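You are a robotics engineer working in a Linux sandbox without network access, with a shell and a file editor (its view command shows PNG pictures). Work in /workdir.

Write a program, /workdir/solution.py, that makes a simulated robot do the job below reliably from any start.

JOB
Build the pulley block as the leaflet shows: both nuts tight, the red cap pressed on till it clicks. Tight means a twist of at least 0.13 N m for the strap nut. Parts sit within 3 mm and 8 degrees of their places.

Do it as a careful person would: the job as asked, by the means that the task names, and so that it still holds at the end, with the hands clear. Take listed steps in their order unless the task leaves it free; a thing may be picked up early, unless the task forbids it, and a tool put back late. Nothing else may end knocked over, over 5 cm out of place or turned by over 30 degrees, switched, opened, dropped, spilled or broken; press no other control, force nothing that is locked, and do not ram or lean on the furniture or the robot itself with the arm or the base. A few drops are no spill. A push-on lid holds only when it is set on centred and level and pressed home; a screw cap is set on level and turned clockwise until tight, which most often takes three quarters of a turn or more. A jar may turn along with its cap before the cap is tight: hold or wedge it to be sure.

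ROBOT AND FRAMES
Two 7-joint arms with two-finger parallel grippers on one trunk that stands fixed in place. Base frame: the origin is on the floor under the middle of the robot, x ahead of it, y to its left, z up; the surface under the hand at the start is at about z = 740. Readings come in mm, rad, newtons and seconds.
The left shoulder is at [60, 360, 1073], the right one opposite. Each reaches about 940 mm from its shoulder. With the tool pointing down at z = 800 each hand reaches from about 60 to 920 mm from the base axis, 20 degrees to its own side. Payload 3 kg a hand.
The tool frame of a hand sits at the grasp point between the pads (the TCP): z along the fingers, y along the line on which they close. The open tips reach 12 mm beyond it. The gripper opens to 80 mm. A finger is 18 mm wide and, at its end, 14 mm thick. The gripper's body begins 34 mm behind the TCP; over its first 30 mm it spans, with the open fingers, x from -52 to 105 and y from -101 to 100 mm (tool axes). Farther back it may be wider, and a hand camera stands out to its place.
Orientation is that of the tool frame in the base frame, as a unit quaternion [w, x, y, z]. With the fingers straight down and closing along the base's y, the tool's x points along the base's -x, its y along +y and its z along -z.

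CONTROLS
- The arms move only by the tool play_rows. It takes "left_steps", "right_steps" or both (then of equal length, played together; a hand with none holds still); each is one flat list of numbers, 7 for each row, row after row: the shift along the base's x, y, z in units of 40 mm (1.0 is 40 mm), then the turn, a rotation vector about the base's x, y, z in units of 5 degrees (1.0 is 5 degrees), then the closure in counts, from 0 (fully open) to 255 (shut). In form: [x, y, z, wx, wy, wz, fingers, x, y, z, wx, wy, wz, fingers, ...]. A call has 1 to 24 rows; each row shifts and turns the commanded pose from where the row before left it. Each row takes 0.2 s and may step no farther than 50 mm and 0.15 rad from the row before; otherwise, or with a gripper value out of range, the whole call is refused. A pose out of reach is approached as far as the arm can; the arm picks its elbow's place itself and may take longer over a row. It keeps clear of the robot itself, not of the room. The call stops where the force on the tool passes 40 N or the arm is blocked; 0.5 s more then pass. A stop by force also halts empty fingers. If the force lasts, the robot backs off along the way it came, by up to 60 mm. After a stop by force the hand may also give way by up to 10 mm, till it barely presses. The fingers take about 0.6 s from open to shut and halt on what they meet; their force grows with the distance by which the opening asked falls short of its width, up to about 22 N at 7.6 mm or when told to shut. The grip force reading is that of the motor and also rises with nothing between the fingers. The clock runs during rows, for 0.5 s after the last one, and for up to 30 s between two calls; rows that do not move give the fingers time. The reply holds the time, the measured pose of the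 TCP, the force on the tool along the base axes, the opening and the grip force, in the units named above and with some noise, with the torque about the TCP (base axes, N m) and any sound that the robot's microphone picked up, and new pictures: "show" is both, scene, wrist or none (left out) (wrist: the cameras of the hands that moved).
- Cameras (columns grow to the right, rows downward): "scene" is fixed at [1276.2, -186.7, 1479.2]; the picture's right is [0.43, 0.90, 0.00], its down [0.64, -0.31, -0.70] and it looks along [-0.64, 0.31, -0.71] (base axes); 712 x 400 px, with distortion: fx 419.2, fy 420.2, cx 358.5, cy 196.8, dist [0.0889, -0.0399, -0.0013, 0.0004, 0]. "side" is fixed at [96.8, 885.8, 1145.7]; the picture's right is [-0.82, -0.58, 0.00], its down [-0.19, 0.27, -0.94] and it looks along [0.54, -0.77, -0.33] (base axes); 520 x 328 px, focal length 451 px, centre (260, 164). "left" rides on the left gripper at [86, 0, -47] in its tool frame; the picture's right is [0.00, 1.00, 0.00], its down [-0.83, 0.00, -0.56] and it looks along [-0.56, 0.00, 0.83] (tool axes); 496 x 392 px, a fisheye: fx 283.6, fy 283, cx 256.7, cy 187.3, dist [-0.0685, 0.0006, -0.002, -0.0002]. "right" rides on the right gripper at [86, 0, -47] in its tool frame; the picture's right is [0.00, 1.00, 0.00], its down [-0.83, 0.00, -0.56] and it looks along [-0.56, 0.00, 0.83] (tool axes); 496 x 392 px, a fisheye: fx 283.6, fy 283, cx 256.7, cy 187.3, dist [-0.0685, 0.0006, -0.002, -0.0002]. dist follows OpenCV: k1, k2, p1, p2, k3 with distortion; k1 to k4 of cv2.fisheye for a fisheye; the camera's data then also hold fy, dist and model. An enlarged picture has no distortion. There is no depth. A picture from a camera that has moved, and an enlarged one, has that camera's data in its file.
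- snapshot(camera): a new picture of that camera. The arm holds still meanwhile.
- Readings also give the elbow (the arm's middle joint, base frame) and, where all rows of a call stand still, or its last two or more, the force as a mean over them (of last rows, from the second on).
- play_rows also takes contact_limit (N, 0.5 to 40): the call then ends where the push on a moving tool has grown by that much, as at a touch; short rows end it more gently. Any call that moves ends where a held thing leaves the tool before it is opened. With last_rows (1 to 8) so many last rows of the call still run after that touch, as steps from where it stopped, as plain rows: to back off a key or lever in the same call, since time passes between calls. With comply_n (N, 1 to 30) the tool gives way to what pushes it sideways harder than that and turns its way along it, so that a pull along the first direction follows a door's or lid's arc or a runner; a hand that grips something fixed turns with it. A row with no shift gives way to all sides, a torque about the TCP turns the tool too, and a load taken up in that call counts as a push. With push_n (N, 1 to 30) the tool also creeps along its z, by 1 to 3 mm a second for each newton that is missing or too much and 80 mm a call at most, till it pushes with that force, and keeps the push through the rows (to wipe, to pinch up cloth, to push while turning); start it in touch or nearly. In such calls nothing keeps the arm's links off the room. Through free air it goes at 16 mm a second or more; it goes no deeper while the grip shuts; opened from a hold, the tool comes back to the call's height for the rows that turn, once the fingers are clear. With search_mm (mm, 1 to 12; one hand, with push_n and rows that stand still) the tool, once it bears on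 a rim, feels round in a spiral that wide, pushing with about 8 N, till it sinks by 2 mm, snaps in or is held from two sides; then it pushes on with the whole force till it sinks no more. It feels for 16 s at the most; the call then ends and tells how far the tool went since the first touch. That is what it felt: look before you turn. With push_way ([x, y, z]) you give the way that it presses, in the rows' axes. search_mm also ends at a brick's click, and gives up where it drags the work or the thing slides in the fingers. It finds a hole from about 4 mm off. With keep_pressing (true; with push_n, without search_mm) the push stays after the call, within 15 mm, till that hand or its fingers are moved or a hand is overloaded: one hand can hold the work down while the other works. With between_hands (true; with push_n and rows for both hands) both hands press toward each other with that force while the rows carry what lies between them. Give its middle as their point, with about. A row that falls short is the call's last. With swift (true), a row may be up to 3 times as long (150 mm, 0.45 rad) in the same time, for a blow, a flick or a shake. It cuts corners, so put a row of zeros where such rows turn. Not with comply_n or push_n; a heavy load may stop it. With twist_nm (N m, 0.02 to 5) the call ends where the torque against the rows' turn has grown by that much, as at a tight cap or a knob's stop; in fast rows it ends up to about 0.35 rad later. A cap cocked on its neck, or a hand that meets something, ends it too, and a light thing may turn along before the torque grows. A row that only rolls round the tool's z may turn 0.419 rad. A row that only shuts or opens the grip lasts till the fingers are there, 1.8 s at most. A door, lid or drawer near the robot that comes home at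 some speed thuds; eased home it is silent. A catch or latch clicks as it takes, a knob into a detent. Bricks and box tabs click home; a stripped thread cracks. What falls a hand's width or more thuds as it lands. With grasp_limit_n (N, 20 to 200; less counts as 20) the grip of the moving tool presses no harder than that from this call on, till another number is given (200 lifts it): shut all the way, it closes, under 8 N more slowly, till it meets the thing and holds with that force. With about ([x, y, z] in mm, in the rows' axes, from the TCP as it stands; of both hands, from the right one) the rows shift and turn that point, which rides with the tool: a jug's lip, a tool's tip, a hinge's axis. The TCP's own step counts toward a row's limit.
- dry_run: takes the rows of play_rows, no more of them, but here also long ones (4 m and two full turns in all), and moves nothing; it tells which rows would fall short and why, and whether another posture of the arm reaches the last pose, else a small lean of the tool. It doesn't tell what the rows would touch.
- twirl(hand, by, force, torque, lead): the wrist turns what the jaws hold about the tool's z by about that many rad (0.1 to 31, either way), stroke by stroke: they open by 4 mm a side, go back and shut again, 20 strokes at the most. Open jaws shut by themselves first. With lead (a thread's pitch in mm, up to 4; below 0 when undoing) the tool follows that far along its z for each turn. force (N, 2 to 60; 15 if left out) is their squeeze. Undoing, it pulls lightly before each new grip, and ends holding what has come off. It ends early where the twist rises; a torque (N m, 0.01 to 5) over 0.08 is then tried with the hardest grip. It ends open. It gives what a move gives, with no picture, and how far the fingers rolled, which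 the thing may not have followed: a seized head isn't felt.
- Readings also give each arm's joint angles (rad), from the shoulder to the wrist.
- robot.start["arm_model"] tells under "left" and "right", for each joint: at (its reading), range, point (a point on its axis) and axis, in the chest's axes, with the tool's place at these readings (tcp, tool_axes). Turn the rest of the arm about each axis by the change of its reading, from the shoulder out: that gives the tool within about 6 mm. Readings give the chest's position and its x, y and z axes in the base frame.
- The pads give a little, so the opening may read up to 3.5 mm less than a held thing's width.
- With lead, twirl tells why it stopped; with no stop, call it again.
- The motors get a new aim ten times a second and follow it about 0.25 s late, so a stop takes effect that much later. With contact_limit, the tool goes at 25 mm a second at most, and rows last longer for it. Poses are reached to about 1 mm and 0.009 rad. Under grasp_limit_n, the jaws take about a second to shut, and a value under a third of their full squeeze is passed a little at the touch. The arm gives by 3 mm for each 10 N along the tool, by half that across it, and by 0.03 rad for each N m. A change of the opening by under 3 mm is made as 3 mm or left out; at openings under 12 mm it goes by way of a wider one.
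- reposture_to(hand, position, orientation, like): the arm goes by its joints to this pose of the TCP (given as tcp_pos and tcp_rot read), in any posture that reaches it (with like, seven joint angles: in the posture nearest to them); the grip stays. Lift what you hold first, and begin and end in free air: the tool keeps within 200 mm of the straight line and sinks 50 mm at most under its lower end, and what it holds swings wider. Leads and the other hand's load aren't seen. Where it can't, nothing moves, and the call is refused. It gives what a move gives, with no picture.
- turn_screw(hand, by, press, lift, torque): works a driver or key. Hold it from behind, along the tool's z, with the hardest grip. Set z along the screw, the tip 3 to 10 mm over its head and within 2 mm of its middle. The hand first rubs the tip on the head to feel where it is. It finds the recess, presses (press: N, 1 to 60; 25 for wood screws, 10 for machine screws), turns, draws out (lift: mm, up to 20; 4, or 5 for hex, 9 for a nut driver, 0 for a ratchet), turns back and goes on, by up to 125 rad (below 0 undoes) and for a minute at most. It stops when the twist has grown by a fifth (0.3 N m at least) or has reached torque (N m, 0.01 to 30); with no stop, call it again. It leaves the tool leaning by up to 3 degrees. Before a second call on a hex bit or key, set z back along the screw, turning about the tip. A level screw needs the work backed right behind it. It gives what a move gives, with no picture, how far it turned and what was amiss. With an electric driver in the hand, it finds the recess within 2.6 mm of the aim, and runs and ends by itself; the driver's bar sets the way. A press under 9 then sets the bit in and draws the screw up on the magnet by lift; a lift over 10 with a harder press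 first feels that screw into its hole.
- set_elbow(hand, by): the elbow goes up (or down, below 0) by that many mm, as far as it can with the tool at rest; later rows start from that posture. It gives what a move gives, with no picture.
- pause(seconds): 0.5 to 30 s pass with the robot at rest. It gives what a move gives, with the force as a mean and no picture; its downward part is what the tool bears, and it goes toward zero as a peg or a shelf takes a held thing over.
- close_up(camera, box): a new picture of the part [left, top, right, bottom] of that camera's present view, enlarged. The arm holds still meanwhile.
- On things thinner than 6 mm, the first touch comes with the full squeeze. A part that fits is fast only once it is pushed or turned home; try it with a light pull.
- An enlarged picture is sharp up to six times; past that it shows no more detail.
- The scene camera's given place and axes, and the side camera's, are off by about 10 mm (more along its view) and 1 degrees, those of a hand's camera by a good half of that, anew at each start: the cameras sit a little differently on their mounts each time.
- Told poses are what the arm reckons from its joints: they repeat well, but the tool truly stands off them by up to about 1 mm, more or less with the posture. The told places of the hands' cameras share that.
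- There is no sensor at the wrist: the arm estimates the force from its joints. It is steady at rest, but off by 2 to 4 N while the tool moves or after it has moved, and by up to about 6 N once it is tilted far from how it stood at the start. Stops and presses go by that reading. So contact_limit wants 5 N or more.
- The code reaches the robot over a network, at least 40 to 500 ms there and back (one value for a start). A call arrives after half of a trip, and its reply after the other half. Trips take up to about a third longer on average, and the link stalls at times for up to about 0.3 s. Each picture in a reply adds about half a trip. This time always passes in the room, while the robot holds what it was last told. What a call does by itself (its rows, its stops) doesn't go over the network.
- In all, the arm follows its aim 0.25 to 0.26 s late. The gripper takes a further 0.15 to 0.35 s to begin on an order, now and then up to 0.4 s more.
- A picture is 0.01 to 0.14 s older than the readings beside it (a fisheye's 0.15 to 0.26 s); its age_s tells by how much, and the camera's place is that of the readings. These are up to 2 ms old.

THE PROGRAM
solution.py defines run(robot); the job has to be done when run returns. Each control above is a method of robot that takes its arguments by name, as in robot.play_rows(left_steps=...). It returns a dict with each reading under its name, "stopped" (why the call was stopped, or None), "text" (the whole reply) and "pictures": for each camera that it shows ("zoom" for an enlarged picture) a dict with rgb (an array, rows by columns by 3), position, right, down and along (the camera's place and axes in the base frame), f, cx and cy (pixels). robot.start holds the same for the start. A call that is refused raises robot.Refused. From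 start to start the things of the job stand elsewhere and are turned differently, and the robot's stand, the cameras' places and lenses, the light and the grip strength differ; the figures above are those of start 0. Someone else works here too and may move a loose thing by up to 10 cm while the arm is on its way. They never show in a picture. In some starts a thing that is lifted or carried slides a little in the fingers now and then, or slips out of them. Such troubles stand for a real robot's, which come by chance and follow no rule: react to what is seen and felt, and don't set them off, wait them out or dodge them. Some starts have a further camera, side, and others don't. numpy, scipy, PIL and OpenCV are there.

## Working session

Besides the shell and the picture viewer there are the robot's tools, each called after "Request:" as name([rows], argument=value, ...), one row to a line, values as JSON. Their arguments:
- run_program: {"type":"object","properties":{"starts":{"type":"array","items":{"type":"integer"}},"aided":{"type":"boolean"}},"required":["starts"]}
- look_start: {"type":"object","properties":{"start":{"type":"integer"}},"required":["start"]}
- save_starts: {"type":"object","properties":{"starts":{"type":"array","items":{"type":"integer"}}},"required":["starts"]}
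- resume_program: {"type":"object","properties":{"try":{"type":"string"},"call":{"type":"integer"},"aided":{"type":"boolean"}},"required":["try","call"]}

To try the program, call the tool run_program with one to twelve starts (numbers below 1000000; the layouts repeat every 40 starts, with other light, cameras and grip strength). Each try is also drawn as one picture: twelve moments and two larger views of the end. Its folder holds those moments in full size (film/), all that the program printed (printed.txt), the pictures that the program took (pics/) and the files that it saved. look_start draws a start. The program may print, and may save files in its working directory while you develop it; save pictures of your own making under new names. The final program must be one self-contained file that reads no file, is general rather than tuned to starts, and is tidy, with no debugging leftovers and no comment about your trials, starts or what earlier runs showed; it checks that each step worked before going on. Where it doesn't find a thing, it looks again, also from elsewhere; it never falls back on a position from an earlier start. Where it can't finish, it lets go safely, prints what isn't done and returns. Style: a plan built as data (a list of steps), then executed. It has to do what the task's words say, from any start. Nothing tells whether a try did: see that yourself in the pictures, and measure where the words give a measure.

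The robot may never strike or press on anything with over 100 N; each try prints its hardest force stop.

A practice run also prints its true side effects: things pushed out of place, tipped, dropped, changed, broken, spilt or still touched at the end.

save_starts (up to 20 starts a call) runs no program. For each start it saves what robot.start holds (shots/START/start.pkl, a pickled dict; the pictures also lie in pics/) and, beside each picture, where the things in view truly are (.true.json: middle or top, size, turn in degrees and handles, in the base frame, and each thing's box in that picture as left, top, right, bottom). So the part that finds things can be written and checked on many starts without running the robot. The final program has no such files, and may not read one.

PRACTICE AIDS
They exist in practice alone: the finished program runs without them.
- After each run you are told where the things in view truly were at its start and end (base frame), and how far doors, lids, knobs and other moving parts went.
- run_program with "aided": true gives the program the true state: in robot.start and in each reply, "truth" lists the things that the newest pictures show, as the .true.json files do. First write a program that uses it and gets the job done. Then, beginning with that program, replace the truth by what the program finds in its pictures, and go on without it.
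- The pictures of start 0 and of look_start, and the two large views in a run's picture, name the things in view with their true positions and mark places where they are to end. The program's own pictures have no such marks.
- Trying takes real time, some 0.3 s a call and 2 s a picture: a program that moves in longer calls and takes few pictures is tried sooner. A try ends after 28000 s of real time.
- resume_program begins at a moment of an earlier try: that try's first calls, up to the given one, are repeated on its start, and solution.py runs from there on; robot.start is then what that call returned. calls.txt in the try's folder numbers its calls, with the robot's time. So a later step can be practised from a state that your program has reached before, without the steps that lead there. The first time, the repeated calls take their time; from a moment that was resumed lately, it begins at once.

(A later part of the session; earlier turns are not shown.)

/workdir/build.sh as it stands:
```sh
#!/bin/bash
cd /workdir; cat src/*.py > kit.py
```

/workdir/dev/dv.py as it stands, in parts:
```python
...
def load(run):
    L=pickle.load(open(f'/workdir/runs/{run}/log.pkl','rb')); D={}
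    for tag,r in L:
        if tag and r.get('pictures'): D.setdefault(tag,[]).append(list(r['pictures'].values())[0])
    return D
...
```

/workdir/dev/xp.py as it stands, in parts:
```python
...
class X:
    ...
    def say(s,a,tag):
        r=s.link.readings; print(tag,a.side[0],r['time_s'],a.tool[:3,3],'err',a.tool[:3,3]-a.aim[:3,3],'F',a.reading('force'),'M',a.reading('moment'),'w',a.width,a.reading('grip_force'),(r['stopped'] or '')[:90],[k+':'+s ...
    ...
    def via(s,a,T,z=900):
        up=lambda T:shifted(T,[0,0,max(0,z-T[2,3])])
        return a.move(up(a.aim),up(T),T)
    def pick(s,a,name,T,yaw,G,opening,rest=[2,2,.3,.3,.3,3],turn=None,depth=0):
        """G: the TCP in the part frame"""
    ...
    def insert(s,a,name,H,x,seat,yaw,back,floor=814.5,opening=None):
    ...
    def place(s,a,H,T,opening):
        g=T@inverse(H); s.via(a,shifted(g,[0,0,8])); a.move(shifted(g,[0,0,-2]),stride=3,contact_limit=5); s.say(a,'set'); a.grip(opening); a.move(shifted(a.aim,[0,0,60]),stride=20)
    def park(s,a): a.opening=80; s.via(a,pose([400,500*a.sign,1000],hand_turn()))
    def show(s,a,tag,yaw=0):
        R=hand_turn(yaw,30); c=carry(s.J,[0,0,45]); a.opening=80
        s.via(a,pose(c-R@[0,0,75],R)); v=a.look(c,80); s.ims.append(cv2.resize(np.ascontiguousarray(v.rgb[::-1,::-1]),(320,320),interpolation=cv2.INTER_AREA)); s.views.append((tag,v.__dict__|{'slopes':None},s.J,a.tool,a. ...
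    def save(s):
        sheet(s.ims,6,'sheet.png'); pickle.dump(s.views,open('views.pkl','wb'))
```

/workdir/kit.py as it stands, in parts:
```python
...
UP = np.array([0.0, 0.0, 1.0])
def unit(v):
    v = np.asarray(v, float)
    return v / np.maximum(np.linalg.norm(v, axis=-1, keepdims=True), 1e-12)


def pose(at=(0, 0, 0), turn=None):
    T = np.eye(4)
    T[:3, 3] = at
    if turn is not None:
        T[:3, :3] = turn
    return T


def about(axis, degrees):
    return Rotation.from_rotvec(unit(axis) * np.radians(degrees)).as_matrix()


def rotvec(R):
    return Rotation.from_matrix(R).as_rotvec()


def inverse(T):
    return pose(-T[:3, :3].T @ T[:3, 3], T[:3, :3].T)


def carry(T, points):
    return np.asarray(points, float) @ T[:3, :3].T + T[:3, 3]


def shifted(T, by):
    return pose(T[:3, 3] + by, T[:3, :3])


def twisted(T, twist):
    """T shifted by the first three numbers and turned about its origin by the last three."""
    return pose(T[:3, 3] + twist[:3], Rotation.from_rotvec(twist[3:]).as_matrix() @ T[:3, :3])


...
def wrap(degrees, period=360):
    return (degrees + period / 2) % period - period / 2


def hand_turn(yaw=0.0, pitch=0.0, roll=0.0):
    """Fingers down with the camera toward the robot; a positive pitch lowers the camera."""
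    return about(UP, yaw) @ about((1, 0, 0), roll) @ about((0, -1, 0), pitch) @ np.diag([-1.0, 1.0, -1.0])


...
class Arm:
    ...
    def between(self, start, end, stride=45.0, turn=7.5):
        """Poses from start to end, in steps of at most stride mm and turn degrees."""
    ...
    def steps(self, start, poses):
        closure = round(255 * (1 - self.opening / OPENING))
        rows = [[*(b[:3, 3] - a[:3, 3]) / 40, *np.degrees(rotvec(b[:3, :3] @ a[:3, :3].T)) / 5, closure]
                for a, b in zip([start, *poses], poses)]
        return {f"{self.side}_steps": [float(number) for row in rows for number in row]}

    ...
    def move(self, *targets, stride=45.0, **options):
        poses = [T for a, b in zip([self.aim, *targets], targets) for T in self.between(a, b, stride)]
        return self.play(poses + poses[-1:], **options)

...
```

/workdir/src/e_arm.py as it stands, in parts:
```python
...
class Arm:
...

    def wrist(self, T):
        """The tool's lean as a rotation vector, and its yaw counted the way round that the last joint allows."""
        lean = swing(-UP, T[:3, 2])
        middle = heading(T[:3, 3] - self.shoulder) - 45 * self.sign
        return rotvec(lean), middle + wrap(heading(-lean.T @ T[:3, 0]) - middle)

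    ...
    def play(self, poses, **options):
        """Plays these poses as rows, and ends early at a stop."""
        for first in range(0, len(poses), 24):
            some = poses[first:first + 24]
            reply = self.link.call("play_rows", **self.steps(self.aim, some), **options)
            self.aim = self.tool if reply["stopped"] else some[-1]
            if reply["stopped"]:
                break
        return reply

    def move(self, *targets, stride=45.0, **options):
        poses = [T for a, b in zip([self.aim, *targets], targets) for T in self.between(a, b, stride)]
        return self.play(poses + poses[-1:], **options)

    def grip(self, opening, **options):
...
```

Request:
resume_program(try="runs/010_start0", call=67)

```text
start 0: the program ran to its end; ended at 302 s after 90 calls; force stops 0; side effects: none; picture: runs/011_start0/film.png
truly, at the start (base frame, mm): bronze bush middle [556.0, 257.0, 756.0], turned 112.0 degrees; white sheave middle [597.0, 464.0, 753.0], turned -74.0 degrees; black spacer middle [617.0, 342.0, 756.0], turned -172.0 degrees; black spacer middle [611.0, 391.0, 756.0], turned 176.0 degrees; teak cheek middle [610.0, -168.0, 760.0], turned -90.0 degrees; bronze bush middle [850.0, 266.0, 756.0], turned 56.0 degrees; white sheave middle [749.0, 485.0, 747.0], turned -83.0 degrees; small becket eye middle [622.0, 129.0, 755.0], turned -174.0 degrees; large head eye middle [602.0, 64.0, 755.0], turned -168.0 degrees; teak cheek middle [715.0, -168.0, 760.0], turned -90.0 degrees; bronze bush middle [626.0, 260.0, 756.0], turned -99.0 degrees; white sheave middle [735.0, 376.0, 756.0], turned -105.0 degrees; black spacer middle [698.0, 475.0, 748.0], turned -3.0 degrees; black spacer middle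 [775.0, 303.0, 756.0], turned 47.0 degrees; teak cheek middle [820.0, -168.0, 760.0], turned -90.0 degrees; steel strap middle [825.0, 100.0, 759.0], turned -90.0 degrees
truly, at the end (base frame, mm): bronze bush middle [715.0, 100.0, 789.0], turned 112.0 degrees; white sheave middle [597.0, 464.0, 753.0], turned -74.0 degrees; black spacer middle [715.0, 143.0, 767.0], turned -155.0 degrees; black spacer middle [611.0, 391.0, 756.0], turned 176.0 degrees; teak cheek middle [715.0, 100.0, 778.0], turned -90.0 degrees; bronze bush middle [850.0, 266.0, 756.0], turned 56.0 degrees; white sheave middle [749.0, 485.0, 747.0], turned -83.0 degrees; small becket eye middle [622.0, 129.0, 755.0], turned -174.0 degrees; large head eye middle [676.0, -1.0, 755.0], turned 17.0 degrees; teak cheek middle [607.0, -168.0, 760.0], turned -90.0 degrees; bronze bush middle [715.0, 100.0, 767.0], turned -101.0 degrees; white sheave middle [714.0, 100.0, 767.0], turned -109.0 degrees; black spacer middle [698.0, 475.0, 748.0], turned -3.0 degrees; black spacer middle [715.0, 56.0, 767.0], turned 47.0 degrees; teak cheek middle [820.0, -168.0, 760.0], turned -90.0 degrees; steel strap middle [825.0, 100.0, 759.0], turned -90.0 degrees
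 [623.55  68.98 748.69] tilt [-5.05 -1.2 ] yaw -168.1 sc 0.56 sup 0.54
at r 232.7 [621.7  68.6 766.4] err [-0.27 -0.   -0.21] F [0.3 0.5 1.8] M [-0.08 -0.11 -0.01] w 40.0 0.0  []
shut r 235.2 [621.8  68.5 766.6] err [-0.17 -0.1  -0.01] F [0.7 0.4 1.9] M [-0.09 -0.11 -0.01] w 17.3 22.3  []
 fit large eye held [709.27 124.73 881.67] tilt [-2.31 -5.38] yaw -94.8 sc 0.47 sup 0.44
 in hand moved [-2.77 -0.32  0.45] [ 1.64 -5.22  0.29]
 fit pins [714.65  99.89 750.02] tilt [-0.02 -0.01] yaw 89.8 sc 0.32 sup 0.42
over r 242.6 [708.1  51.4 880.7] err [-6.68 -3.21 13.05] F [2.5 0.7 1.3] M [-0.06  0.15 -0.12] w 17.3 22.0  []
down r 245.0 [708.9  50.6 858.4] err [0. 0. 0.] F [1.  1.8 2. ] M [-0.03  0.01 -0.11] w 17.3 22.2 stopped in row 8 (right hand): the force on the tool changed by as much as was asked; the  []
 bottom at 89.73683015553195 seat 32.5
open r 246.2 [707.9  51.2 859.2] err [-1.   0.6  0.8] F [1.2 2.3 2.3] M [-0.2   0.01 -0.05] w 30.4 0.1  []
up r 247.6 [707.8  51.1 881.1] err [-1.1  0.5  1.1] F [-0.4  1.6  1. ] M [-0.13 -0.23 -0.17] w 30.4 0.1  []
 fit cheek [ 714.77 -166.8   756.74] tilt [0.53 0.26] yaw 90.3 sc 0.55 sup 0.76
at r 258.3 [ 713.4 -165.4  765.5] err [-1.44  1.37  0.76] F [1.7 2.2 1.3] M [-0.2   0.18 -0.21] w 79.9 0.2  []
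shut r 261.3 [ 713.4 -165.5  765.6] err [-1.44  1.27  0.86] F [1.6 2.4 1.5] M [-0.19  0.2  -0.25] w 58.1 22.0  []
set r 266.1 [ 607.2 -166.1  765.5] err [-1.36  0.63  1.65] F [0.4 0.7 2.3] M [-0.21 -0.11  0.02] w 58.1 22.0  []
 fit cheek [ 607.89 -168.71  756.67] tilt [ 0.24 -0.2 ] yaw 89.9 sc 0.62 sup 0.80
at l 281.1 [ 598.5 -167.   804.9] err [-9.42  1.74 40.23] F [-0.1 -0.4  1.1] M [ 0.08 -0.01  0.13] w 80.1 0.0  []
shut l 284.1 [ 598.4 -167.   805. ] err [-9.52  1.74 40.33] F [ 0.  -0.3  1.1] M [ 0.04 -0.02  0.12] w 0.0 17.2  []
 fit cheek held [709.3   11.06 911.17] tilt [-0.42  1.71] yaw 96.9 sc 0.09 sup 0.09
 in hand moved [-3.57  3.63 -0.91] [-0.49 -2.06  0.33]
 fit pins [715.65  99.56 748.73] tilt [0.01 0.04] yaw 89.7 sc 0.44 sup 0.69
over l 291.1 [692.9 105.4 936. ] err [-9.64  2.48 40.57] F [-0.6 -2.2  2.4] M [ 0.22 -0.09  0.1 ] w 0.0 17.0  []
down l 294.9 [692.9 105.3 884. ] err [-9.62  2.41 41.07] F [-0.5 -0.4  3.1] M [ 0.05 -0.06 -0.04] w 0.0 17.6  []
 bottom at 87.58042545530463 seat 47.5
open l 296.7 [692.9 105.2 884.2] err [-9.62  2.31 41.27] F [-0.4 -0.4  3. ] M [ 0.06 -0.06 -0.03] w 71.7 0.1  []
up l 298.0 [692.6 105.1 920.8] err [-9.92  2.21 40.8 ] F [ 0.7 -2.3  2. ] M [0.24 0.12 0.08] w 71.7 0.1  []
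```

```bash
cd /workdir; head -48 runs/011_start0/printed.txt | cut -c1-175; sed -n 60,100p runs/011_start0/calls.txt | tr '\n' ';'
```

```text
 fit bush [556.53 257.2  748.87] tilt [0.16 0.13] yaw -0.4 sc 0.75 sup 0.75
at l 126.3 [556.5 258.  767.6] err [-0.08  0.76  0.73] F [-0.6 -1.1  1.3] M [ 0.1  -0.15  0.  ] w 40.0 0.1  []
shut l 128.6 [556.5 258.  767.6] err [-0.08  0.76  0.73] F [-0.6 -1.2  1.2] M [ 0.11 -0.14 -0.01] w 14.5 21.7  []
 fit bush held [739.95 100.81 864.46] tilt [0.3  0.59] yaw -0.5 sc 0.80 sup 0.79
 in hand moved [ 0.18  1.05 -0.09] [0.35 0.14 0.  ]
 fit pins [715.49  99.53 748.76] tilt [0.02 0.01] yaw 89.8 sc 0.42 sup 0.51
over l 134.5 [715.8  99.7 866.8] err [0.22 0.55 0.4 ] F [ 0.6 -1.6  1.9] M [ 0.27 -0.02 -0.14] w 14.5 22.2  []
down l 138.1 [715.6  99.5 814.5] err [0.04 0.36 0.  ] F [ 0.5 -0.6  2.1] M [0.16 0.08 0.03] w 14.5 22.0  []
 bottom at 47.09883020774305 seat 32.5
open l 139.4 [715.6  99.5 814.6] err [0.04 0.36 0.1 ] F [ 0.5 -0.6  2.2] M [0.16 0.05 0.05] w 30.4 0.0  []
up l 141.2 [715.7  99.  880.6] err [ 0.14 -0.14  0.6 ] F [ 1.9 -0.5  1.4] M [0.19 0.22 0.04] w 30.4 0.1  []
 fit strap [825.16  99.94 756.6 ] tilt [-0.23 -0.11] yaw 90.1 sc 0.62 sup 0.82
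at l 154.9 [814.1 146.4 807.8] err [-11.     3.59  42.17] F [-1.6  0.9  0.8] M [ 0.1  -0.1   0.29] w 40.0 0.0  []
shut l 157.3 [814.1 146.4 808. ] err [-11.     3.59  42.37] F [-1.6  0.9  0.8] M [ 0.14 -0.1   0.32] w 0.0 16.9  []
set l 162.5 [614.7 302.8 840.5] err [-10.51   4.23  42.14] F [0.1 0.1 0.8] M [0.06 0.09 0.18] w 0.0 17.3  []
 fit sheave [749.47 485.01 739.86] tilt [ 0.07 -0.07] yaw 0.2 sc 0.80 sup 0.84
at l 175.6 [739.8 488.4 796. ] err [-9.68  3.41 42.14] F [ 1.  -2.   0.8] M [ 0.35 -0.05  0.03] w 75.5 0.0  []
shut l 178.2 [739.7 488.4 796. ] err [-9.78  3.41 42.14] F [ 0.9 -2.   0.8] M [ 0.3  -0.01  0.03] w 0.0 17.5  []
 fit sheave held [706.26  53.42 910.35] tilt [-0.31 -0.35] yaw 0.1 sc 0.12 sup 0.04
 in hand moved [-5.   -1.26  0.03] [-0.42  0.39  0.01]
 fit pins [715.57  99.54 748.59] tilt [0.01 0.01] yaw 89.7 sc 0.62 sup 0.68
over l 185.6 [697.1 112.1 946. ] err [-9.64  3.52 42.27] F [ 0.3 -1.3  0.9] M [0.22 0.   0.05] w 0.0 17.2  []
down l 190.0 [697.2 111.7 877.5] err [-9.52  3.14 41.27] F [-0.3 -0.4  2. ] M [ 0.28 -0.17  0.05] w 0.0 17.6  []
 bottom at 72.73150830140582 seat 32.5
open l 191.5 [697.2 111.7 877.7] err [-9.52  3.14 41.47] F [-0.4 -0.6  2. ] M [ 0.27 -0.16  0.07] w 70.6 0.0  []
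up l 193.1 [697.3 112.1 922.2] err [-9.42  3.54 42.2 ] F [ 0.9 -0.6  1.8] M [0.1  0.   0.15] w 70.6 0.1  []
 fit small eye [637.86 130.   751.35] tilt [-10.58  -0.62] yaw -173.0 sc 0.59 sup 0.60
at l 200.0 [625.6 132.6 811.1] err [-8.94  2.8  42.06] F [ 1.9 -1.   0.8] M [0.15 0.14 0.07] w 40.0 0.0  []
shut l 202.5 [625.6 132.6 811.1] err [-8.94  2.8  42.06] F [ 1.9 -1.1  0.8] M [0.16 0.12 0.08] w 0.0 17.5  []
 fit small eye held [702.51  77.21 910.84] tilt [ 1.3  -0.99] yaw 97.2 sc 0.14 sup 0.06
 in hand moved [ 2.13 -3.64 -0.16] [0.92 0.93 0.04]
 fit pins [715.55  99.44 748.7 ] tilt [-0.01  0.01] yaw 89.8 sc 0.61 sup 0.69
over l 210.6 [712.7 145.7 951.1] err [-9.15  2.5  42.5 ] F [ 0.6 -1.5  2. ] M [ 0.26 -0.08  0.1 ] w 0.0 17.2  []
down l 214.9 [712.3 145.6 883.1] err [-9.56  2.42 42.  ] F [ 0.3 -1.7  0.8] M [ 0.34 -0.01  0.1 ] w 0.0 17.2  []
 bottom at 73.50487936376123 seat 32.5
open l 216.5 [712.3 145.6 883.2] err [-9.56  2.42 42.1 ] F [ 0.2 -1.7  0.8] M [ 0.33 -0.01  0.12] w 29.9 0.0  []
up l 217.9 [712.1 145.1 921.7] err [-9.76  1.92 41.7 ] F [ 1.2 -1.3  0.4] M [ 0.27  0.1  -0.03] w 29.9 0.3  []
 fit large eye [623.55  68.98 748.69] tilt [-5.05 -1.2 ] yaw -168.1 sc 0.56 sup 0.54
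at r 232.7 [621.7  68.6 766.4] err [-0.27 -0.   -0.21] F [0.3 0.5 1.8] M [-0.08 -0.11 -0.01] w 40.0 0.0  []
shut r 235.2 [621.8  68.5 766.6] err [-0.17 -0.1  -0.01] F [0.7 0.4 1.9] M [-0.09 -0.11 -0.01] w 17.3 22.3  []
 fit large eye held [709.27 124.73 881.67] tilt [-2.31 -5.38] yaw -94.8 sc 0.47 sup 0.44
 in hand moved [-2.77 -0.32  0.45] [ 1.64 -5.22  0.29]
 fit pins [714.65  99.89 750.02] tilt [-0.02 -0.01] yaw 89.8 sc 0.32 sup 0.42
over r 242.6 [708.1  51.4 880.7] err [-6.68 -3.21 13.05] F [2.5 0.7 1.3] M [-0.06  0.15 -0.12] w 17.3 22.0  []
down r 245.0 [708.9  50.6 858.4] err [0. 0. 0.] F [1.  1.8 2. ] M [-0.03  0.01 -0.11] w 17.3 22.2 stopped in row 8 (right hand): the force on the tool changed by as much as wa
 bottom at 89.73683015553195 seat 32.5
open r 246.2 [707.9  51.2 859.2] err [-1.   0.6  0.8] F [1.2 2.3 2.3] M [-0.2   0.01 -0.05] w 30.4 0.1  []
up r 247.6 [707.8  51.1 881.1] err [-1.1  0.5  1.1] F [-0.4  1.6  1. ] M [-0.13 -0.23 -0.17] w 30.4 0.1  []
60 106.5 s close_up;61 107.2 s close_up;62 110.5 s play_rows;63 113.7 s play_rows;64 115.0 s play_rows;65 116.8 s play_rows;66 120.9 s play_rows;67 121.2 s close_up;68 123.7 s play_rows;69 123.9 s close_up;70 126.3 s play_rows;71 127.6 s play_rows;72 128.6 s play_rows;73 131.6 s play_rows;74 131.9 s close_up;75 132.5 s close_up;76 134.5 s play_rows;77 138.1 s play_rows;78 139.4 s play_rows;79 141.2 s play_rows;80 145.6 s play_rows;81 145.9 s close_up;82 151.8 s play_rows;83 153.1 s play_rows;84 154.9 s play_rows;85 156.4 s play_rows;86 157.3 s play_rows;87 160.7 s play_rows;88 162.5 s play_rows;89 163.8 s play_rows;90 165.4 s play_rows;91 171.0 s play_rows;92 173.0 s play_rows;93 173.3 s close_up;94 175.6 s play_rows;95 177.2 s play_rows;96 178.2 s play_rows;97 182.2 s play_rows;98 182.4 s close_up;99 183.0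 s close_up;100 185.6 s play_rows;
```

View /workdir/runs/011_start0/sheet.png

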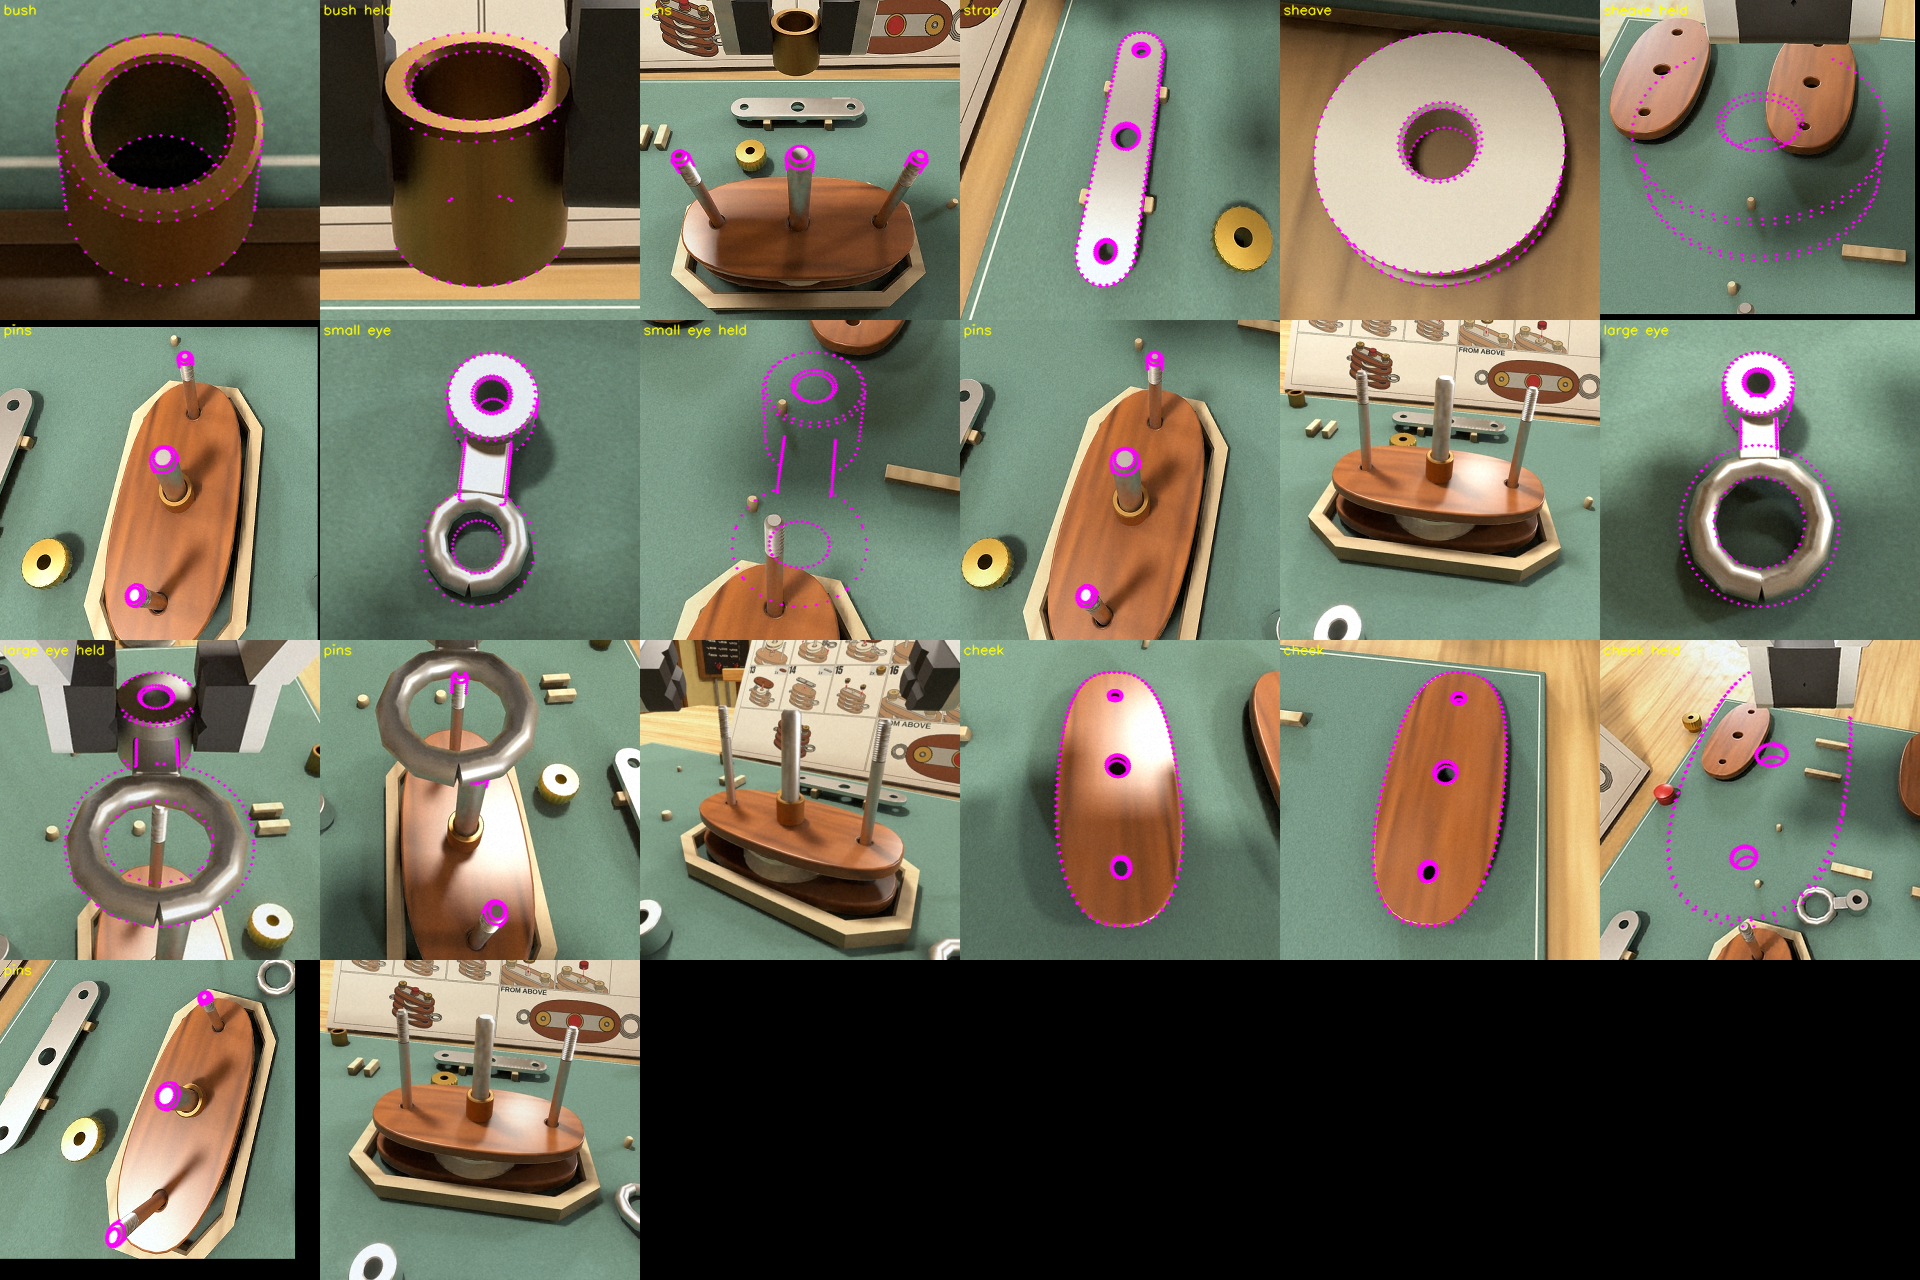

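```bash
cd /workdir && cat > solution.py <<'E'
import sys; sys.path[:0]=['/workdir','/workdir/dev']
from xp import *
def run(robot):
    x=X(robot); L,R=x.L,x.R; rng=np.random.default_rng(0); out=[]
    x.park(R); x.park(L)
    for a in (L,R):
        for i in range(350):
            az=np.radians(rng.uniform(-50,10))*a.sign; d=rng.uniform(740,880) if i%2 else rng.uniform(380,780)
            P=a.shoulder*[1,1,0]+[d*np.cos(az),d*np.sin(az),rng.uniform(755,900)]
            yaw=np.degrees(az)+a.sign*rng.uniform(-215,125); pitch=rng.uniform(-48,30)*(i%3>0); roll=rng.uniform(-15,15)*(i%4==0)
            T=pose(P,about(UP,yaw)@hand_turn(0,pitch,roll))
            mid=pose(a.shoulder*[1,1,0]+[min(d,680)*np.cos(az),min(d,680)*np.sin(az),920],T[:3,:3])
            ps=a.between(a.aim,mid,120,15)+a.between(mid,T,60,15)
            r=robot.dry_run(**a.steps(a.aim,ps)); out.append((a.side,T,len(ps),r['text']))
    pickle.dump(out,open('dry.pkl','wb'))
    g=pose([825,143,836],hand_turn(90,-35))
    for T in (pose([825,130,880],hand_turn(-90)),g,shifted(g,[0,0,-20]),shifted(g,[-100,0,60]),shifted(g,[0,0,-20])):
        r=L.move(T); x.say(L,'go'); print({k:v for k,v in r.items() if not any(k.endswith(e) for e in('pos','rot','force','moment','width','elbow','text','pictures','position','axes')) and not k.startswith('right')})
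E
```

```text
(no output)
```

Request:
run_program(starts=[0])

```text
start 0: the program ran to its end; ended at 209 s after 708 calls; force stops 0; side effects: none; picture: runs/012_start0/film.png
truly, at the start (base frame, mm): bronze bush middle [556.0, 257.0, 756.0], turned 112.0 degrees; white sheave middle [597.0, 464.0, 753.0], turned -74.0 degrees; black spacer middle [617.0, 342.0, 756.0], turned -172.0 degrees; black spacer middle [611.0, 391.0, 756.0], turned 176.0 degrees; teak cheek middle [610.0, -168.0, 760.0], turned -90.0 degrees; bronze bush middle [850.0, 266.0, 756.0], turned 56.0 degrees; white sheave middle [749.0, 485.0, 747.0], turned -83.0 degrees; small becket eye middle [622.0, 129.0, 755.0], turned -174.0 degrees; large head eye middle [602.0, 64.0, 755.0], turned -168.0 degrees; teak cheek middle [715.0, -168.0, 760.0], turned -90.0 degrees; bronze bush middle [626.0, 260.0, 756.0], turned -99.0 degrees; white sheave middle [735.0, 376.0, 756.0], turned -105.0 degrees; black spacer middle [698.0, 475.0, 748.0], turned -3.0 degrees; black spacer middle [775.0, 303.0, 756.0], turned 47.0 degrees; teak cheek middle [820.0, -168.0, 760.0], turned -90.0 degrees; steel strap middle [825.0, 100.0, 759.0], turned -90.0 degrees
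truly, at the end (base frame, mm): bronze bush middle [556.0, 257.0, 756.0], turned 112.0 degrees; white sheave middle [597.0, 464.0, 753.0], turned -74.0 degrees; black spacer middle [617.0, 342.0, 756.0], turned -172.0 degrees; black spacer middle [611.0, 391.0, 756.0], turned 176.0 degrees; teak cheek middle [610.0, -168.0, 760.0], turned -90.0 degrees; bronze bush middle [850.0, 266.0, 756.0], turned 56.0 degrees; white sheave middle [749.0, 485.0, 747.0], turned -83.0 degrees; small becket eye middle [622.0, 129.0, 755.0], turned -174.0 degrees; large head eye middle [602.0, 64.0, 755.0], turned -168.0 degrees; teak cheek middle [715.0, -168.0, 760.0], turned -90.0 degrees; bronze bush middle [626.0, 260.0, 756.0], turned -99.0 degrees; white sheave middle [735.0, 376.0, 756.0], turned -105.0 degrees; black spacer middle [698.0, 475.0, 748.0], turned -3.0 degrees; black spacer middle [775.0, 303.0, 756.0], turned 47.0 degrees; teak cheek middle [820.0, -168.0, 760.0], turned -90.0 degrees; steel strap middle [825.0, 100.0, 759.0], turned -90.0 degrees
go l 197.4 [825.2 129.1 880.4] err [ 0.2 -0.9  0.4] F [-1.3 -1.1  1.5] M [ 0.22 -0.22  0.02] w 80.1 0.0  []
{'stopped': None, 'time_s': 197.4, 'left_joint angles': [0.244, 1.129, 0.108, 0.777, -0.101, 1.237, -1.243], "left joints allow a turn about the tool's z of": [2.443, -3.491]}
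go l 204.2 [825.2 141.1 835.3] err [ 0.2 -1.9 -0.7] F [-0.6  0.  -0.2] M [ 0.13 -0.02  0.08] w 80.1 0.1  []
{'stopped': None, 'time_s': 204.2, 'left_joint angles': [0.161, 1.091, 0.012, 1.03, 0.703, 1.033, 1.361], "left joints allow a turn about the tool's z of": [5.411, -0.698]}
go l 205.4 [825.5 141.4 815.6] err [ 0.5 -1.6 -0.4] F [-0.1 -0.3 -0.6] M [0.18 0.05 0.16] w 80.1 0.1  []
{'stopped': None, 'time_s': 205.4, 'left_joint angles': [0.159, 1.133, 0.017, 1.004, 0.705, 1.019, 1.351], "left joints allow a turn about the tool's z of": [5.411, -0.698]}
go l 206.9 [725.7 141.5 895.8] err [ 0.7 -1.5 -0.2] F [ 0.5 -0.2  1.3] M [ 0.16 -0.02  0.02] w 80.1 0.1  []
{'stopped': None, 'time_s': 206.9, 'left_joint angles': [0.199, 0.639, 0.012, 1.665, 0.806, 0.874, 1.236], "left joints allow a turn about the tool's z of": [5.76, -0.873]}
go l 208.5 [824.9 142.  814.9] err [-0.1 -1.  -1.1] F [-0.8 -1.4  1.3] M [0.17 0.1  0.06] w 80.1 0.0  []
{'stopped': None, 'time_s': 208.5, 'left_joint angles': [0.169, 1.133, 0.0, 1.005, 0.721, 1.026, 1.346], "left joints allow a turn about the tool's z of": [5.411, -0.698]}
```

```bash
cd /workdir && cat > dev/reach.py <<'E'
from dv import *
import re,collections
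D=pickle.load(open('runs/012_start0/dry.pkl','rb'))
rows=[]
for side,T,n,text in D:
    sg=1 if side=='left' else -1; S=np.array([60,360*sg,1073.])
    q=carry(inverse(T),S)-[0,0,-207]
    perp=np.hypot(q[0],q[1]); W=np.hypot(perp-88,q[2]); roll=wrap(sg*np.degrees(np.arctan2(q[1],q[0]))+45)
    ok='every' in text; why=re.findall(r'row \d+: ([a-z 0-9]+)',text); first=re.findall(r'short: rows? (\d+)',text)
    rows.append((ok,W,roll,np.degrees(np.arctan2(-q[2],perp-88)),why[:1],first,n,side,text))
ok=np.array([r[0] for r in rows]); W=np.array([r[1] for r in rows]); Q=np.array([r[2] for r in rows])
for lo in range(700,740,4):
    k=(W>=lo)&(W<lo+4)&(abs(Q)<140); print(lo,k.sum(),ok[k].sum())
for lo in range(130,181,10):
    k=(W<712)&(abs(Q)>=lo)&(abs(Q)<lo+10); print('q',lo,k.sum(),ok[k].sum())
for r in rows:
    if not r[0] and r[1]<714: print('%.0f %.0f %.0f'%r[1:4],r[4:8],r[8][-110:])
E
./py dev/reach.py | head -70
```

```text
700 7 7
704 7 7
708 7 7
712 9 9
716 10 10
720 7 6
724 8 0
728 9 0
732 6 0
736 11 0
q 130 26 26
q 140 30 30
q 150 29 29
q 160 27 27
q 170 9 9
q 180 0 0
```

```bash
cd /workdir && ./py - <<'E'
s=open('src/e_arm.py').read()
s=s.replace('''            self.aim = self.tool if reply["stopped"] else some[-1]
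            if reply["stopped"]:
                break
        return reply
''','''            self.aim = some[-1]
            if reply["stopped"] or "out of reach" in reply["text"]:
                self.aim = self.tool
                break
        return reply

    def settle(self, share=0.4):
        """In free air the tool rests round the commanded pose, so its readings correct the aim kept here."""
        tool = self.tool
        error = np.r_[tool[:3, 3] - self.aim[:3, 3], rotvec(tool[:3, :3] @ self.aim[:3, :3].T)]
        self.aim = tool if np.linalg.norm(error[:3]) > 4 else twisted(self.aim, share * error)
''')
s=s.replace('''    def wrist(self, T):''','''    def stretch(self, T):
        """How far the wrist stands from the shoulder for a pose, or for a stack of poses."""
        q = np.einsum("...ji,...j->...i", T[..., :3, :3], self.shoulder - T[..., :3, 3])
        return np.hypot(np.hypot(q[..., 0], q[..., 1]) - 88, q[..., 2] + 207)

    def wrist(self, T):''')
s=s.replace('''        return self.play(poses + poses[-1:], **options)
''','''        reply = self.play(poses + poses[-1:], **options)
        if not options:
            self.settle()
        return reply
''')
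open('src/e_arm.py','w').write(s)
s=open('dev/xp.py').read()
s=s.replace('''        return a.move(up(a.aim),up(T),T)''','''        return a.move(s.near(a,up(a.aim)),s.near(a,up(T)),s.near(a,T))
    def near(s,a,T):
        while a.stretch(T)>716: T=shifted(T,3*unit((a.shoulder-T[:3,3])*[1,1,0]))
        return T''')
open('dev/xp.py','w').write(s)
E
./build.sh
cat > solution.py <<'E'
import sys; sys.path[:0]=['/workdir','/workdir/dev']
from xp import *
def run(robot):
    x=X(robot); L,R=x.L,x.R
    try:
        H=x.pick(L,'strap',pose((825,100,757),about(UP,90)),-90,[38,0,2],40,turn=hand_turn(90,-35),depth=8.5)
        x.place(L,H,pose((636,252,749),about(UP,90)),34)
        H=x.pick(L,'sheave',pose((749,485,740)),-90,[0,0,14],76)
        x.insert(L,'sheave',H,0,32.5,-90,[0,-45,25],opening=70)
        H=x.pick(L,'small eye',pose((636,130.5,750),about(UP,186)@about((0,1,0),11)),6,[0,0,18],40,rest=[2,2,1,2,2,4])
        x.insert(L,'small eye',H,44,32.5,90,[0,-70,25],opening=30)
        x.show(L,'a'); x.park(L)
        H=x.pick(R,'large eye',pose((623,68,749.5),about(UP,192)@about((0,1,0),6)),12,[0,0,18],40,rest=[2,2,1,2,2,4])
        x.insert(R,'large eye',H,-44,32.5,-90,[-60,20,25],opening=30)
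        x.show(R,'b',30)
        H=x.pick(R,'cheek',pose((715,-168,757),about(UP,90)),90,[0,0,8],78,turn=hand_turn(90,10))
        x.place(R,H,pose((610,-168,757),about(UP,90)),76); x.park(R)
        H=x.pick(L,'cheek',pose((610,-168,757),about(UP,90)),-90,[0,0,8],78)
        x.insert(L,'cheek',H,0,47.5,90,[0,-90,25],opening=72)
        x.show(L,'c')
    finally: x.save()
E
```

```text
(no output)
```

Request:
resume_program(try="runs/011_start0", call=79)

```text
start 0: the program ran to its end; ended at 297 s after 78 calls; force stops 1, the hardest at 40 N; side effects: none; picture: runs/013_start0/film.png
truly, at the start (base frame, mm): bronze bush middle [556.0, 257.0, 756.0], turned 112.0 degrees; white sheave middle [597.0, 464.0, 753.0], turned -74.0 degrees; black spacer middle [617.0, 342.0, 756.0], turned -172.0 degrees; black spacer middle [611.0, 391.0, 756.0], turned 176.0 degrees; teak cheek middle [610.0, -168.0, 760.0], turned -90.0 degrees; bronze bush middle [850.0, 266.0, 756.0], turned 56.0 degrees; white sheave middle [749.0, 485.0, 747.0], turned -83.0 degrees; small becket eye middle [622.0, 129.0, 755.0], turned -174.0 degrees; large head eye middle [602.0, 64.0, 755.0], turned -168.0 degrees; teak cheek middle [715.0, -168.0, 760.0], turned -90.0 degrees; bronze bush middle [626.0, 260.0, 756.0], turned -99.0 degrees; white sheave middle [735.0, 376.0, 756.0], turned -105.0 degrees; black spacer middle [698.0, 475.0, 748.0], turned -3.0 degrees; black spacer middle [775.0, 303.0, 756.0], turned 47.0 degrees; teak cheek middle [820.0, -168.0, 760.0], turned -90.0 degrees; steel strap middle [825.0, 100.0, 759.0], turned -90.0 degrees
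truly, at the end (base frame, mm): bronze bush middle [715.0, 100.0, 789.0], turned 113.0 degrees; white sheave middle [597.0, 464.0, 753.0], turned -74.0 degrees; black spacer middle [715.0, 143.0, 767.0], turned -155.0 degrees; black spacer middle [611.0, 391.0, 756.0], turned 176.0 degrees; teak cheek middle [715.0, 101.0, 778.0], turned -90.0 degrees; bronze bush middle [850.0, 266.0, 756.0], turned 56.0 degrees; white sheave middle [741.0, 488.0, 747.0], turned -74.0 degrees; small becket eye middle [719.0, 159.0, 789.0], turned 77.0 degrees; large head eye middle [719.0, -4.0, 755.0], turned 97.0 degrees; teak cheek middle [716.0, 100.0, 800.0], turned -89.0 degrees; white sheave middle [715.0, 100.0, 767.0], turned -108.0 degrees; black spacer middle [702.0, 474.0, 748.0], turned 11.0 degrees; black spacer middle [715.0, 57.0, 767.0], turned 48.0 degrees; teak cheek middle [820.0, -168.0, 760.0], turned -90.0 degrees; steel strap middle [634.0, 252.0, 751.0], turned -90.0 degrees; axle washer middle [567.0, 144.0, 751.0], turned 169.0 degrees
68.2 766.6] err [-0.01 -0.16 -0.09] F [1.1 0.4 2.5] M [-0.06 -0.05 -0.06] w 40.0 0.2  []
shut r 230.2 [622.   68.2 766.8] err [ 0.09 -0.16  0.11] F [1.2 0.3 2.6] M [-0.09 -0.04 -0.05] w 17.3 22.0  []
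 fit large eye held [655.66  79.14 867.94] tilt [-0.84 -3.22] yaw -90.3 sc 0.45 sup 0.45
 in hand moved [-4.23 -0.48  0.82] [ 0.72 -3.08  0.1 ]
 fit pins [714.76 100.9  749.06] tilt [ 0.01 -0.1 ] yaw 90.4 sc 0.47 sup 0.58
over r 237.8 [715.2  53.9 866.9] err [ 0.03  0.2  -0.09] F [ 0.  -0.1  0. ] M [-0.07 -0.17  0.07] w 17.3 21.8  []
down r 239.6 [715.5  53.9 859.4] err [0. 0. 0.] F [-0.6  0.5  1.3] M [ 0.09 -0.01 -0.06] w 17.3 22.0 stopped in row 5 (right hand): the force on the tool changed by as much as was asked; the  []
 bottom at 91.26840293076657 seat 32.5
open r 240.8 [715.6  53.9 859.5] err [0.1 0.  0.1] F [-0.6  0.6  1.8] M [ 0.06 -0.01 -0.06] w 30.4 0.1  []
up r 242.2 [715.2  53.  879.9] err [-0.18 -0.54 -0.06] F [-0.7  1.2  1.9] M [-0.23 -0.06 -0.17] w 30.4 0.1  []
 fit cheek [ 714.6  -167.03  756.77] tilt [0.45 0.22] yaw 90.3 sc 0.55 sup 0.74
at r 253.3 [ 714.5 -167.   764.5] err [-0.1   0.   -0.16] F [1.3 2.  0.3] M [-0.25  0.03  0.02] w 80.1 0.0  []
shut r 256.2 [ 714.6 -167.2  764.6] err [ 0.   -0.2  -0.06] F [1.3 2.  0.2] M [-0.23  0.03  0.05] w 58.3 22.4  []
set r 261.1 [ 609.9 -168.3  764.5] err [0. 0. 0.] F [0.9 1.2 2.5] M [-0.13  0.04 -0.02] w 58.3 22.2 stopped in row 5 (right hand): the force on the tool changed by as much as was asked; the  []
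 fit cheek [ 610.79 -169.71  756.47] tilt [ 0.11 -0.1 ] yaw 90.0 sc 0.51 sup 0.79
at l 275.7 [ 611.  -170.   764.2] err [ 0.12 -0.17 -0.16] F [-0.5 -0.7  1.3] M [ 0.12 -0.09  0.15] w 79.6 0.0  []
shut l 278.8 [ 611.  -169.9  764.2] err [ 0.12 -0.07 -0.16] F [-0.4 -0.6  1.4] M [ 0.11 -0.09  0.14] w 58.1 22.3  []
 fit cheek held [715.89  11.31 868.7 ] tilt [0.45 0.09] yaw 89.9 sc 0.55 sup 0.70
 in hand moved [-0.38  0.4   0.37] [ 0.33 -0.19  0.04]
 fit pins [716.21  99.95 748.66] tilt [ 0.01 -0.1 ] yaw 90.4 sc 0.33 sup 0.84
over l 285.7 [715.8  99.6 855.1] err [-0.1  -0.21 -0.39] F [ 0.8 -2.3  1.6] M [ 0.44 -0.01  0.16] w 58.1 21.8  []
down l 288.8 [716.1  99.9 815. ] err [ 0.14 -0.12  0.5 ] F [ 0.1 -0.8  2.1] M [0.24 0.11 0.21] w 58.1 22.3  []
 bottom at 58.24249734982527 seat 47.5
open l 290.2 [716.1  99.9 815.1] err [ 0.14 -0.12  0.6 ] F [ 0.2 -0.8  2.3] M [0.25 0.11 0.23] w 72.2 0.0  []
up l 291.9 [715.8  99.6 880.7] err [-0.1  -0.25  0.42] F [-0.2 -1.1  0.9] M [ 0.12 -0.06  0.04] w 72.2 0.0  []
```

```bash
cd /workdir && head -28 runs/013_start0/printed.txt | cut -c1-200
```

```text
 fit strap [825.42  99.53 756.8 ] tilt [-0.12 -0.05] yaw 90.1 sc 0.67 sup 0.83
at l 155.8 [825.  142.9 766.3] err [-0.22  0.3   0.31] F [-1.6  0.4  1. ] M [ 0.06 -0.14  0.27] w 40.0 0.1  []
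shut l 158.2 [825.2 143.  766.7] err [-0.02  0.4   0.71] F [-1.5  0.4  1.1] M [ 0.07 -0.13  0.27] w 21.6 21.9  []
set l 162.9 [635.  295.3 769.4] err [0. 0. 0.] F [-0.8  1.   0.8] M [-0.02  0.01  0.33] w 21.6 22.1 stopped in row 2 (left hand): the force on the tool changed by as much as was asked; the c []
 fit sheave [749.33 484.52 739.6 ] tilt [0.02 0.  ] yaw 0.0 sc 0.79 sup 0.83
at l 176.2 [752.4 484.8 766.9] err [0. 0. 0.] F [-2.  -1.6 25.4] M [0.   1.08 0.37] w 76.7 1.0  []
shut l 179.0 [753.5 484.7 765.8] err [ 1.1 -0.1 -1.1] F [-0.5 -3.8 21. ] M [ 0.22  0.35 -0.01] w 0.0 17.0  []
 fit sheave held [711.41  56.09 855.54] tilt [-1.14 -0.5 ] yaw 0.3 sc 0.14 sup 0.07
 in hand moved [ 1.75 -2.54 -0.02] [0.21 0.59 0.1 ]
 fit pins [715.55  99.53 748.51] tilt [0.01 0.01] yaw 89.7 sc 0.52 sup 0.76
over l 185.9 [721.9  97.9 874.4] err [-0.17 -0.23  0.39] F [ 0.8 -0.6  0.4] M [0.04 0.02 0.16] w 0.0 17.9  []
down l 188.2 [722.7  98.7 855.7] err [0. 0. 0.] F [ 1.  -1.2  1.7] M [0.21 0.15 0.05] w 0.0 17.5 stopped in row 7 (left hand): the force on the tool changed by as much as was asked; the c []
 bottom at 80.92573292116924 seat 32.5
open l 189.8 [722.6  98.6 855.6] err [-0.1 -0.1 -0.1] F [ 0.6 -0.8  1.7] M [0.19 0.04 0.03] w 70.4 0.1  []
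up l 191.2 [721.6  98.6 879.5] err [-0.66 -0.06 -0.3 ] F [ 1.4 -0.7 -0.3] M [0.09 0.04 0.03] w 70.4 0.0  []
 fit small eye [638.29 130.53 750.29] tilt [-11.12   2.58] yaw -173.7 sc 0.55 sup 0.58
at l 198.2 [634.8 131.3 767.8] err [ 0.   -0.03 -0.08] F [ 0.1 -0.6  1.6] M [-0.07 -0.07  0.06] w 40.0 0.1  []
shut l 200.6 [634.7 131.3 767.9] err [-0.1  -0.03  0.02] F [ 0.1 -0.6  1.7] M [-0.07 -0.07  0.07] w 17.3 22.3  []
 fit small eye held [715.31  72.74 867.99] tilt [0.65 0.09] yaw 90.0 sc 0.61 sup 0.62
 in hand moved [-1.03  0.17 -0.07] [0.65 0.01 0.15]
 fit pins [715.59  99.42 748.6 ] tilt [0.02 0.01] yaw 89.7 sc 0.56 sup 0.68
over l 208.7 [715.4 145.4 865.3] err [-0.03  0.5  -0.12] F [-0.1 -2.7  2.3] M [ 0.3   0.06 -0.06] w 17.3 21.5  []
down l 210.2 [715.8 145.7 859.7] err [0. 0. 0.] F [ 0.7 -3.   2.5] M [0.3  0.13 0.12] w 17.2 22.6 stopped in row 4 (left hand): the force on the tool changed by as much as was asked; the c []
 bottom at 93.19247651662636 seat 32.5
open l 211.6 [715.2 144.8 860. ] err [-0.6 -0.9  0.3] F [ 0.7 -2.2  3. ] M [0.26 0.05 0.05] w 30.3 0.1  []
up l 213.0 [714.8 146.2 880.4] err [-0.6   0.3   0.24] F [ 0.4 -1.8  0.7] M [ 0.27 -0.04  0.01] w 30.3 0.0  []
 fit large eye [623.85  68.71 748.86] tilt [-6.15 -0.81] yaw -168.3 sc 0.57 sup 0.56
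at r 227.9 [621.9  68.2 766.6] err [-0.01 -0.16 -0.09] F [1.1 0.4 2.5] M [-0.06 -0.05 -0.06] w 40.0 0.2  []
```

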